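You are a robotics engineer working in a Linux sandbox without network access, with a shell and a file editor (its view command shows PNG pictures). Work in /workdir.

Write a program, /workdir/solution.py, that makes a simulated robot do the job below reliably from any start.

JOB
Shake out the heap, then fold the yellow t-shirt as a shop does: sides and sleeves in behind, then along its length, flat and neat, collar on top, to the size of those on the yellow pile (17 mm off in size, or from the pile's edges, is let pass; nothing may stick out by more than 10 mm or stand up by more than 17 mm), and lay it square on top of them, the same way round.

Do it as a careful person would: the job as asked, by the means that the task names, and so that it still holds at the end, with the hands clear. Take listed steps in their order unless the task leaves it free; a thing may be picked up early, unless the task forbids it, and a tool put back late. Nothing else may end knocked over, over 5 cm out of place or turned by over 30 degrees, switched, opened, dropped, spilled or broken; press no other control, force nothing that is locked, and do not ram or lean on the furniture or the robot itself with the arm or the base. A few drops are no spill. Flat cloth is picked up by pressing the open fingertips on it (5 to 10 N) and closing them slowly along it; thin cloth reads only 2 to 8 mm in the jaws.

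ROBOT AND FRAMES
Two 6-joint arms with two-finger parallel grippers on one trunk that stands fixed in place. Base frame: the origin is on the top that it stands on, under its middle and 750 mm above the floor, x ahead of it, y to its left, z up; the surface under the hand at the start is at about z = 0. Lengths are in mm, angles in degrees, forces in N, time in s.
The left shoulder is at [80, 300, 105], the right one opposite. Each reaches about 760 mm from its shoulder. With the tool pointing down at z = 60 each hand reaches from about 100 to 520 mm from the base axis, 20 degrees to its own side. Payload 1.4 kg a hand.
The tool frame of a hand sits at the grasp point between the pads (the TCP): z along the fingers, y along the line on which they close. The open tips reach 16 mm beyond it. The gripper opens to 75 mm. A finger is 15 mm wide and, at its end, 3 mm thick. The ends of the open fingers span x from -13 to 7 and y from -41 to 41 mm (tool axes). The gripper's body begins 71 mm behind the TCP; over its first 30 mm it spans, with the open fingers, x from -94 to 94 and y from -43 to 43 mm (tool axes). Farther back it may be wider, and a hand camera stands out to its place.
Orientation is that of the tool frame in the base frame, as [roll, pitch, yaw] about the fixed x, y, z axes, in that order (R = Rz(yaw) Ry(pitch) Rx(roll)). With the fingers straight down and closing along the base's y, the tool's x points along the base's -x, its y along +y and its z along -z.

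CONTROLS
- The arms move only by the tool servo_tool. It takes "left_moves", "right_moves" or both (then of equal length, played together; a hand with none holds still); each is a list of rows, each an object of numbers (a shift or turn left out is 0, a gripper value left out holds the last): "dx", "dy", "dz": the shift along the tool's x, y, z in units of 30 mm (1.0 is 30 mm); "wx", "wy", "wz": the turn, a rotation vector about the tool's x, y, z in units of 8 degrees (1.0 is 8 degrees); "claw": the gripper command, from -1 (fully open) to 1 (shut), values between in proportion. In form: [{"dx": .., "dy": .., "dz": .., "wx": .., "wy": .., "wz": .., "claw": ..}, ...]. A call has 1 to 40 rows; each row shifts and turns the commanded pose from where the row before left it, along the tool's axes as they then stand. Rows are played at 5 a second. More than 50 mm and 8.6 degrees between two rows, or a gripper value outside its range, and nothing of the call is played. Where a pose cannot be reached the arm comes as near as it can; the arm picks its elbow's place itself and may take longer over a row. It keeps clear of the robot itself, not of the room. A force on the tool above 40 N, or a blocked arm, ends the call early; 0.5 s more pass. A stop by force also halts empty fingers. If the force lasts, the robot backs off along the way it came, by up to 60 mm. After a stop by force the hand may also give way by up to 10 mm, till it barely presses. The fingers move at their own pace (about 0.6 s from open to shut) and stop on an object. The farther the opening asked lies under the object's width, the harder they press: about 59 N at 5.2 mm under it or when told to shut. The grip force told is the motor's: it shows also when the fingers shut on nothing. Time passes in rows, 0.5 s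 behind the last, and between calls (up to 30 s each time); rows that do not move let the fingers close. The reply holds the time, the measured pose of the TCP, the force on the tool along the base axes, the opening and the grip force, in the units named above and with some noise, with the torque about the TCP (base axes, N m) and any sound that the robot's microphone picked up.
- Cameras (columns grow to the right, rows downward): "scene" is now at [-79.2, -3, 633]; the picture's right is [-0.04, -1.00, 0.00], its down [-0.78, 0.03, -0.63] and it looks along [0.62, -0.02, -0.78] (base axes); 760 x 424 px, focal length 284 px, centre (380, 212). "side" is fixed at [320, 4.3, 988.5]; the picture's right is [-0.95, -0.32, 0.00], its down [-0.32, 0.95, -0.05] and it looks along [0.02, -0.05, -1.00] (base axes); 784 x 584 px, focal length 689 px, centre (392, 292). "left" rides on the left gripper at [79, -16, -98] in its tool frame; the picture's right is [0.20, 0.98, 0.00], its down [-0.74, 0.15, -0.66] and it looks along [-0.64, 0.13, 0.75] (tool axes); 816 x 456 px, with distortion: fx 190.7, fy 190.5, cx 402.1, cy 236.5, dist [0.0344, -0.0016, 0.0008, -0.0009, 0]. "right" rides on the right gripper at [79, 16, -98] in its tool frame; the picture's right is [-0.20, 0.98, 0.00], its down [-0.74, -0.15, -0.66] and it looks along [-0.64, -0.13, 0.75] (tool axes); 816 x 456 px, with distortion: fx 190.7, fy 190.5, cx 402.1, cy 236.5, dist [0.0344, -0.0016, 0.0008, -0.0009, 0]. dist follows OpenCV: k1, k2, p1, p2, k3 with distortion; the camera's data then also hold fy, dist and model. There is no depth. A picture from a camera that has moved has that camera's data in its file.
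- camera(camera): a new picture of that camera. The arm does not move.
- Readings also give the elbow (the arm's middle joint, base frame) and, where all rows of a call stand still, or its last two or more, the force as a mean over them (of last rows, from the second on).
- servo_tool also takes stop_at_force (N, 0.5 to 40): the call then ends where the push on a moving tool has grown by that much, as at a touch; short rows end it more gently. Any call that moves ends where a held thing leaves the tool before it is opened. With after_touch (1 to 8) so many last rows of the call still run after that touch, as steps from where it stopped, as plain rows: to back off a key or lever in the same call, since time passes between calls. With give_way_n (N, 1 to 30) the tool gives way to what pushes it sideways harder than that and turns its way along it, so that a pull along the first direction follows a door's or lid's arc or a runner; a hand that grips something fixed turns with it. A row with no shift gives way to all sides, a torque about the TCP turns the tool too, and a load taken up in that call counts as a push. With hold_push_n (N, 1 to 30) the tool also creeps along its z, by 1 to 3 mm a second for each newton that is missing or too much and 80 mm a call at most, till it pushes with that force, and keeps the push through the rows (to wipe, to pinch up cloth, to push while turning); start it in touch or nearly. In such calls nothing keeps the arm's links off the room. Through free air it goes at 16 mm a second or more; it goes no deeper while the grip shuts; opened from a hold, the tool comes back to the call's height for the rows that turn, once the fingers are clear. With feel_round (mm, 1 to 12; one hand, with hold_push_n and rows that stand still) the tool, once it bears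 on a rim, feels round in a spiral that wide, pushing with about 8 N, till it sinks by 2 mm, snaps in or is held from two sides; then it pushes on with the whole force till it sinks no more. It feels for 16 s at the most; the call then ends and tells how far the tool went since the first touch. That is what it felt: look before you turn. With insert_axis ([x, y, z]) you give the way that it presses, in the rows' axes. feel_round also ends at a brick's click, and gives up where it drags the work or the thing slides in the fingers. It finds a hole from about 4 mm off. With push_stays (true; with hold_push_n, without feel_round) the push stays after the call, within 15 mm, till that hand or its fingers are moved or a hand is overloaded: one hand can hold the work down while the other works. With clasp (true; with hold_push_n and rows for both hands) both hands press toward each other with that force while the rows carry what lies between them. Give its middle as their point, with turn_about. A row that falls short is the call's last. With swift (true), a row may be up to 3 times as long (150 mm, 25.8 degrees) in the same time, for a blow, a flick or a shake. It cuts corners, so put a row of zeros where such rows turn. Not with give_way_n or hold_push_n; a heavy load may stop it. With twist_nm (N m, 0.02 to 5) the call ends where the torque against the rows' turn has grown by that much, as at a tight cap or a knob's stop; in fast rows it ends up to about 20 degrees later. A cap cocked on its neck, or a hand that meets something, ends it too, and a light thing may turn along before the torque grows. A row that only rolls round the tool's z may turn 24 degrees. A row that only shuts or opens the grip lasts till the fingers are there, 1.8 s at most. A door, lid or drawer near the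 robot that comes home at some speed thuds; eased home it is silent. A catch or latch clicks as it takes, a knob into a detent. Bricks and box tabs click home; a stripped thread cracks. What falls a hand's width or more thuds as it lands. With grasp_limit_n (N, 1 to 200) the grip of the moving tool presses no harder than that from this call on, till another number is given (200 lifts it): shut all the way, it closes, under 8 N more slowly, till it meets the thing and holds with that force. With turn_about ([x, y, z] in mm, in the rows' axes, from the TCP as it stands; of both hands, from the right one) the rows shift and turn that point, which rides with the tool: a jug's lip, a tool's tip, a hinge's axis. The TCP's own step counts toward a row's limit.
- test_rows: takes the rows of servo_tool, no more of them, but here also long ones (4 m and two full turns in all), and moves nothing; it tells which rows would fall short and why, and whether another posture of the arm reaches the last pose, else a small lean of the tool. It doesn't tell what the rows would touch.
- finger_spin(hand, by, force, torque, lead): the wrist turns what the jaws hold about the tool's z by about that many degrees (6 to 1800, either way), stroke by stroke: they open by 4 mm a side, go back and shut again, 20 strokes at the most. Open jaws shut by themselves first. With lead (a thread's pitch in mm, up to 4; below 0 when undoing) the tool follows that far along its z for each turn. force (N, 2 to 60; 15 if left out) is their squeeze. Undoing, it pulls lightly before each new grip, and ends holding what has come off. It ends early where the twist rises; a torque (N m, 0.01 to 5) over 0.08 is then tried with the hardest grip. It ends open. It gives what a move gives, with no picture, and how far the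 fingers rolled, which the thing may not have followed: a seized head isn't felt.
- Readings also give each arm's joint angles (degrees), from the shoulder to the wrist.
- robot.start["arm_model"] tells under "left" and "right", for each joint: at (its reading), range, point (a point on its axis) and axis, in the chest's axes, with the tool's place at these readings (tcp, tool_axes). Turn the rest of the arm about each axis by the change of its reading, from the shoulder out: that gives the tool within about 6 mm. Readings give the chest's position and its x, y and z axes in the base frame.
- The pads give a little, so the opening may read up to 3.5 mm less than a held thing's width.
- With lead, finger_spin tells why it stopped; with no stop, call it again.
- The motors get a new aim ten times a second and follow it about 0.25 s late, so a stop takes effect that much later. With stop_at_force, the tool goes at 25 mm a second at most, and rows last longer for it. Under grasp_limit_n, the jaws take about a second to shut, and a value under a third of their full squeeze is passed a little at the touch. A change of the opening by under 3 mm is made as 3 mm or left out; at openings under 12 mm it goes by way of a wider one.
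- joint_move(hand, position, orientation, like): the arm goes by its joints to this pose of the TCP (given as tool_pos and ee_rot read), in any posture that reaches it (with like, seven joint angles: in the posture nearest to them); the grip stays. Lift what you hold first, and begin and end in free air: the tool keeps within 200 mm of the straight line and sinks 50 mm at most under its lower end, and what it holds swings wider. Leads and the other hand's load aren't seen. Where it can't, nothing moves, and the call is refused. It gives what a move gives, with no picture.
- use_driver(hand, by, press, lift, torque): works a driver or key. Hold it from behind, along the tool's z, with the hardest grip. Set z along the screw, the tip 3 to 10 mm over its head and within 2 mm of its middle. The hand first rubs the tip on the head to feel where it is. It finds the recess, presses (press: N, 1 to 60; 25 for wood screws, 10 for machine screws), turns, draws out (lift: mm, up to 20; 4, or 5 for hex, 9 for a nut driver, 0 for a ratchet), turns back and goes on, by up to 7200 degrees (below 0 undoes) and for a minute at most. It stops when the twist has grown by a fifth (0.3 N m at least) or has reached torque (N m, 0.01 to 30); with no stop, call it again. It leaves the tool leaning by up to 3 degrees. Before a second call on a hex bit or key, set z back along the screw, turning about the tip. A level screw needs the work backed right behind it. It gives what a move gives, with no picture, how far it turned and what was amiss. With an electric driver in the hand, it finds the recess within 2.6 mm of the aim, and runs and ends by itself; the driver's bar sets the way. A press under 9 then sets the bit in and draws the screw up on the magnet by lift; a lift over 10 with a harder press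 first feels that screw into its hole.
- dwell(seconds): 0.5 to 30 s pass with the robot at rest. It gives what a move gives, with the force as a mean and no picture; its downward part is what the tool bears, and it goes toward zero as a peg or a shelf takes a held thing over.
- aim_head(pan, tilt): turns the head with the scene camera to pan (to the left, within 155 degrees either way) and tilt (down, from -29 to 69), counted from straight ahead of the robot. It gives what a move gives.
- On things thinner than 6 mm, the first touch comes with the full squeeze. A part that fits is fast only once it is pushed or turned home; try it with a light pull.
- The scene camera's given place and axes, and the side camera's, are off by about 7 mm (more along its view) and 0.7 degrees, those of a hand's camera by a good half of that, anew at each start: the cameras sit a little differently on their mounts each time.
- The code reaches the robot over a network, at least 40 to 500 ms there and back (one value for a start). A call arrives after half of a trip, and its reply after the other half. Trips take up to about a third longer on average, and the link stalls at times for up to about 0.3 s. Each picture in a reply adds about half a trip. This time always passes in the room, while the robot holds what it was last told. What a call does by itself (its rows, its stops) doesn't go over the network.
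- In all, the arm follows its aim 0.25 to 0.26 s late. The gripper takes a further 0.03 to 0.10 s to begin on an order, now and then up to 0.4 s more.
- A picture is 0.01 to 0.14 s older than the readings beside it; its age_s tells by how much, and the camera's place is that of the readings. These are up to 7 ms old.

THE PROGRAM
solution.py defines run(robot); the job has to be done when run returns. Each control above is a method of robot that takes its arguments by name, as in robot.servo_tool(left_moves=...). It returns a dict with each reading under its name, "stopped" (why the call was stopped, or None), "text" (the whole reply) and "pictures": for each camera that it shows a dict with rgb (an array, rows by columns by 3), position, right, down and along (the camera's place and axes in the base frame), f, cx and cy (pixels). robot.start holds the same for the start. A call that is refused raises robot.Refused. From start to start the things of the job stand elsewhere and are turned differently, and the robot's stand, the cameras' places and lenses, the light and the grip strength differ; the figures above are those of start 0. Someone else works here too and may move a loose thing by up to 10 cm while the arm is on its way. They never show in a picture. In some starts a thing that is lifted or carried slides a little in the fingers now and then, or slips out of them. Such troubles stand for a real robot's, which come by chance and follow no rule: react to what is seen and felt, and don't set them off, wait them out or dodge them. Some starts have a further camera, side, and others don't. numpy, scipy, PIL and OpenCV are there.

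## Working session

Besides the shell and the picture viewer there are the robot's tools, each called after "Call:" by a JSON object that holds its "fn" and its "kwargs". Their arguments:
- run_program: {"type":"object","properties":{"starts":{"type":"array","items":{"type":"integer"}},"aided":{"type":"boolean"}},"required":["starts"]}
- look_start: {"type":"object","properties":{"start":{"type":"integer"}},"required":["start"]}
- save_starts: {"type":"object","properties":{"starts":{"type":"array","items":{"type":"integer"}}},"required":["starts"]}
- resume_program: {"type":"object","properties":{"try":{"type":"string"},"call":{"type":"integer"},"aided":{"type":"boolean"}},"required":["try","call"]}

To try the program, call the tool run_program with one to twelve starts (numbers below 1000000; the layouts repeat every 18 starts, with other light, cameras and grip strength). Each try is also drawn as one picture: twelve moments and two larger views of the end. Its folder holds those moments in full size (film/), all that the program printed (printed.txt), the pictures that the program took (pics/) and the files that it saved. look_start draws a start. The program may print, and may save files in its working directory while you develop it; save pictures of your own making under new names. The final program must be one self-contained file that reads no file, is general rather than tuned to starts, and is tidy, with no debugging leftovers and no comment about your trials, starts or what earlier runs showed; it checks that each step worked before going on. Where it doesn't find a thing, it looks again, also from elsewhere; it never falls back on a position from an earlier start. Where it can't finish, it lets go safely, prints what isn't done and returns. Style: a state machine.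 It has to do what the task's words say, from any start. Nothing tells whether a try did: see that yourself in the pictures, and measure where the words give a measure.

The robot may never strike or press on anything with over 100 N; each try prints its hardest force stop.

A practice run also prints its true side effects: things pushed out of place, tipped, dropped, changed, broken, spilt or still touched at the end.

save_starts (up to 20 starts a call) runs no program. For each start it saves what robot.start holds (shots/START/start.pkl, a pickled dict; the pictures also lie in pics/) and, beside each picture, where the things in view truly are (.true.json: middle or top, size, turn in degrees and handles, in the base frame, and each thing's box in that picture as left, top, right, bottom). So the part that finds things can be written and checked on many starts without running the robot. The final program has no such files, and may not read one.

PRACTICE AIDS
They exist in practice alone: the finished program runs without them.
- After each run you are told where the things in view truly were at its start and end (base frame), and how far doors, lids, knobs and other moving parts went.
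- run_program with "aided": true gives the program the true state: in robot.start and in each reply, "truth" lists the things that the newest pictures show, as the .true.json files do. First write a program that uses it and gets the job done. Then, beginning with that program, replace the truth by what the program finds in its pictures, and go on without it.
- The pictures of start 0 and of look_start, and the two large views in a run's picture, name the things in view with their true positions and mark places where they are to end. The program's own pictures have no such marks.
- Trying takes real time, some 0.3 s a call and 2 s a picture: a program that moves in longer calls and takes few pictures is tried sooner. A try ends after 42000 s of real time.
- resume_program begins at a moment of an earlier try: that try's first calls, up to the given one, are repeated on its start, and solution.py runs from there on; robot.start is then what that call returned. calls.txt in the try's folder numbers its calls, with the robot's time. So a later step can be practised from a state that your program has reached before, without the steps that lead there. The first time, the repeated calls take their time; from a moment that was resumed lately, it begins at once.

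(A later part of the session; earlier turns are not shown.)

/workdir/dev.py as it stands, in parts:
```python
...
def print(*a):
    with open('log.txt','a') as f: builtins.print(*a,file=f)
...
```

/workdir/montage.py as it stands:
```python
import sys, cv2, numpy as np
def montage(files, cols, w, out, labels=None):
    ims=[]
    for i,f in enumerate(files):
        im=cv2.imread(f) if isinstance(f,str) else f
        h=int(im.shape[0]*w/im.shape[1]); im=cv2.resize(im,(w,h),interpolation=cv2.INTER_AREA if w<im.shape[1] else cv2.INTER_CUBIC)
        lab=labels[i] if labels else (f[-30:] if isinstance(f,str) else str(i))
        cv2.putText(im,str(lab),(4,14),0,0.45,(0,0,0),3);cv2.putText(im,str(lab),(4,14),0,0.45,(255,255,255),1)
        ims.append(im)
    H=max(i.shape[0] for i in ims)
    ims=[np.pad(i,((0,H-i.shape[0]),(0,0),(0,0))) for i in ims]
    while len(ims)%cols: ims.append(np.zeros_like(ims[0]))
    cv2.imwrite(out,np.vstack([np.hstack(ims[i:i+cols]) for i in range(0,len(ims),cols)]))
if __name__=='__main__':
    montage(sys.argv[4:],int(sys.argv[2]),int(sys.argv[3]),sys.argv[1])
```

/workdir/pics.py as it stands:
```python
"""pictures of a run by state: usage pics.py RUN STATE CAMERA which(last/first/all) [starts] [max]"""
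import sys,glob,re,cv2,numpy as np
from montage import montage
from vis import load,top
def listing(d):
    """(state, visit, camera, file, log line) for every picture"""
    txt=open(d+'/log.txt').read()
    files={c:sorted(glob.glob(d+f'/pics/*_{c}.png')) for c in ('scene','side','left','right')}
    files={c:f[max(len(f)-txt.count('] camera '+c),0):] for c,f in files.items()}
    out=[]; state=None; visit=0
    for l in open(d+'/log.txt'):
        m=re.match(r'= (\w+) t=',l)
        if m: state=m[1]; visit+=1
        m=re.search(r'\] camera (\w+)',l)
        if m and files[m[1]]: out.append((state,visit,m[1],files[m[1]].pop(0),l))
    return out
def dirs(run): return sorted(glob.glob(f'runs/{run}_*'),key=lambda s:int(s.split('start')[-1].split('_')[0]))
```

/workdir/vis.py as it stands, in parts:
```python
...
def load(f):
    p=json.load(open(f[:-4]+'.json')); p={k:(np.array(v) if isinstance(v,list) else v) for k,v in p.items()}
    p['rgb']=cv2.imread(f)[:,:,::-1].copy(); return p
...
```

View /workdir/v/a.png

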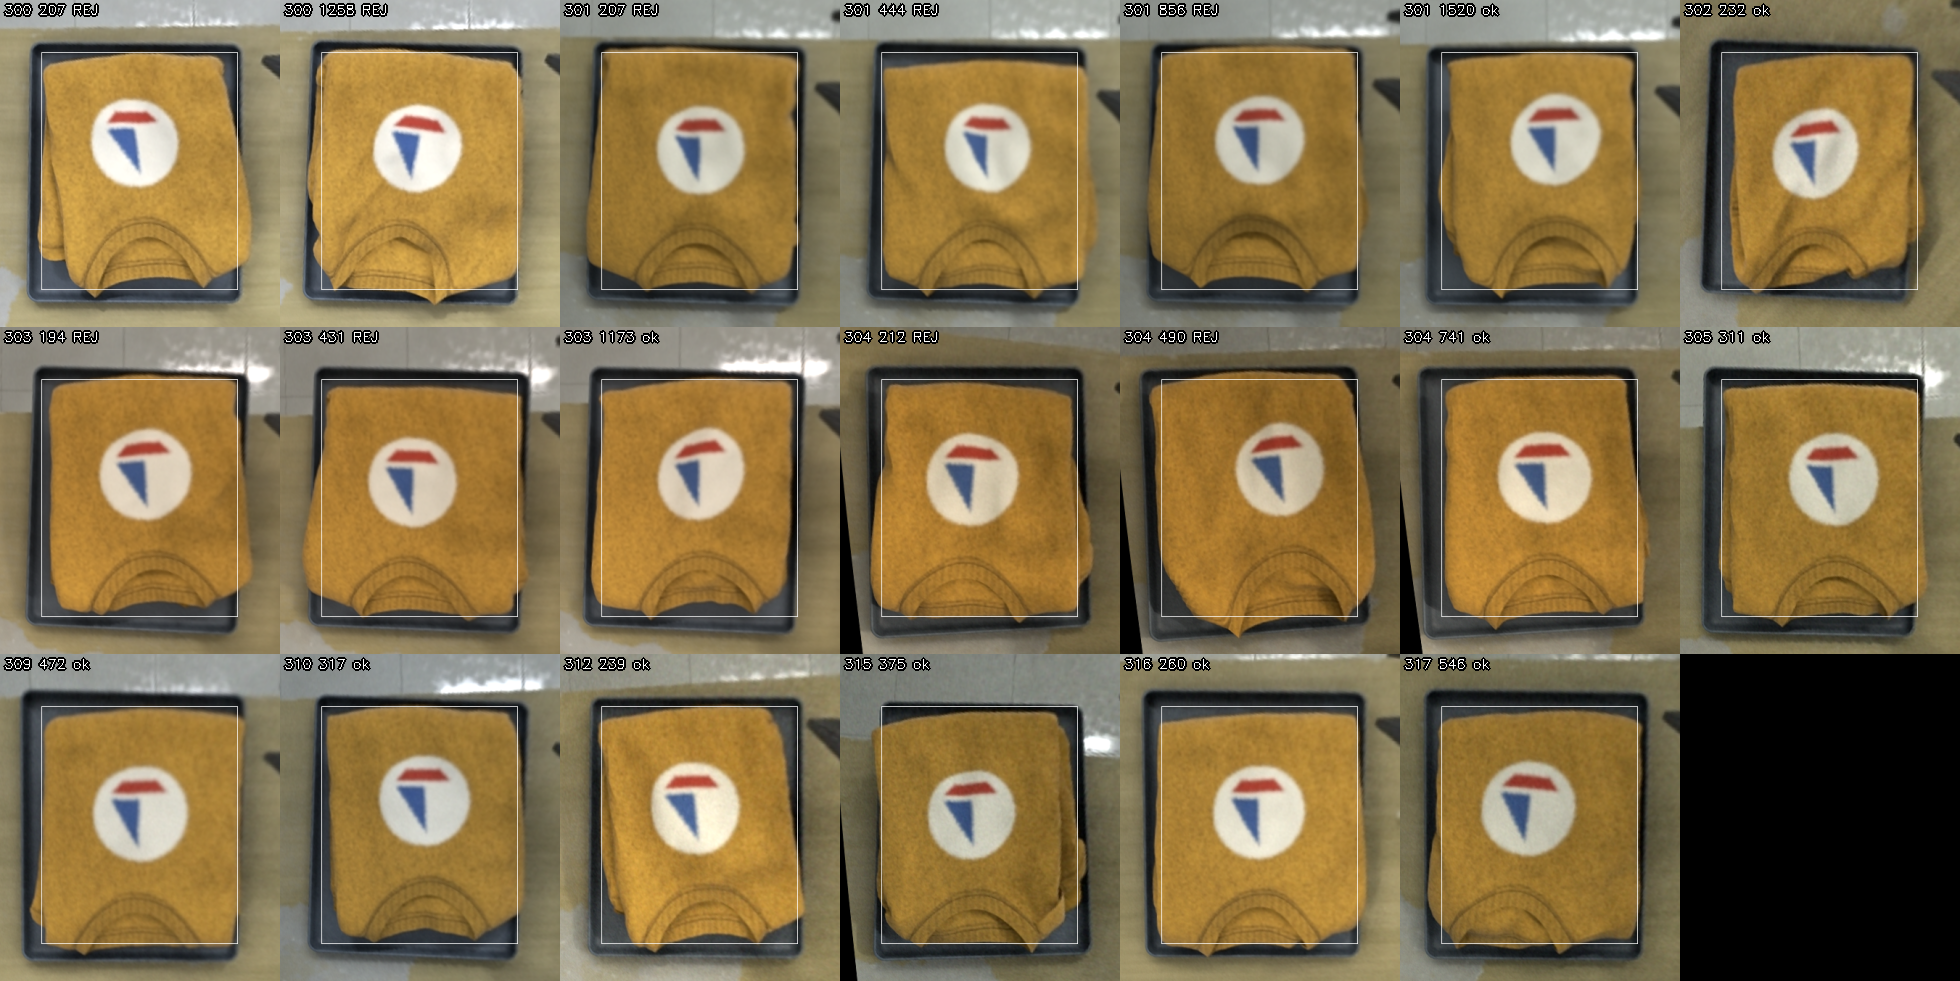

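```bash
cd /workdir; cat > /tmp/rim.py <<'E'
import sys; sys.path.insert(0,'/workdir')
from pics import *
import json
num=lambda f:int(f.split('/')[-1].split('_')[0])
ims=[];lab=[]
def add(f,n):
    J=json.load(open(f[:-3]+'json')); ims.append(cv2.imread(f)); lab.append(f"{n} {f.split('/')[-1][:-4]} {np.round(J['position']).astype(int).tolist()}")
fs=sorted(glob.glob('runs/074_start303/pics/*_right.png'),key=num)
for f in [f for f in fs if num(f)>1173][:4]+[f for f in fs if num(f)<1145][-2:-1]: add(f,303)
fs=sorted(glob.glob('runs/074_start315/pics/*.png'),key=num)
S=[f for f in fs if 318<num(f)<350]; print(S)
for f in S[-9:-2]: add(f,315)
montage(ims,3,640,'v/a.png',lab)
E
python /tmp/rim.py; tail -42 runs/074_start303/calls.txt | cut -c1-150 | head -16; sed -n 318,345p runs/074_start315/calls.txt | cut -c1-130
python - <<'E'
import sys; sys.path.insert(0,'/workdir')
from pics import *
import json
num=lambda f:int(f.split('/')[-1].split('_')[0])
fs=sorted(glob.glob('runs/074_start300/pics/*_scene.png'),key=num)
S=[f for f in fs if 215<num(f)<800 and abs(json.load(open(f[:-3]+'json'))['along'][2]+0.707)<0.03]
print(len(S)); S=S[:56]
montage([cv2.imread(f)[:330,170:590] for f in S],8,240,'v/b.png',[str(num(f)) for f in S])
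E
```

```text
['runs/074_start315/pics/329_scene.png', 'runs/074_start315/pics/332_scene.png', 'runs/074_start315/pics/334_right.png', 'runs/074_start315/pics/339_scene.png', 'runs/074_start315/pics/346_scene.png']
1153 2333.5 s servo_tool
1154 2334.3 s servo_tool
1155 2336.0 s servo_tool
1156 2336.9 s servo_tool
1157 2338.6 s servo_tool
1158 2339.5 s servo_tool
1159 2341.2 s servo_tool
1160 2342.1 s servo_tool
1161 2343.6 s servo_tool
1162 2345.6 s servo_tool
1163 2346.5 s joint_move
1164 2348.3 s servo_tool
1165 2349.5 s aim_head
1166 2349.7 s camera
1167 2352.3 s servo_tool
1168 2352.5 s camera
318 568.5 s camera
319 569.5 s servo_tool
320 572.8 s servo_tool
321 576.6 s servo_tool
322 579.3 s servo_tool
323 580.3 s servo_tool
324 581.0 s servo_tool
325 581.1 s camera
326 582.2 s servo_tool
327 583.0 s servo_tool
328 585.8 s servo_tool
329 585.9 s camera
330 586.9 s servo_tool
331 589.7 s servo_tool
332 591.0 s aim_head
333 591.1 s camera
334 594.9 s servo_tool
335 594.9 s camera
336 595.1 s camera
337 597.4 s servo_tool
338 598.3 s servo_tool
339 599.1 s servo_tool
340 599.8 s servo_tool
341 601.8 s servo_tool
342 609.0 s servo_tool
343 613.6 s servo_tool
344 617.3 s servo_tool
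345 622.1 s servo_tool
54
```

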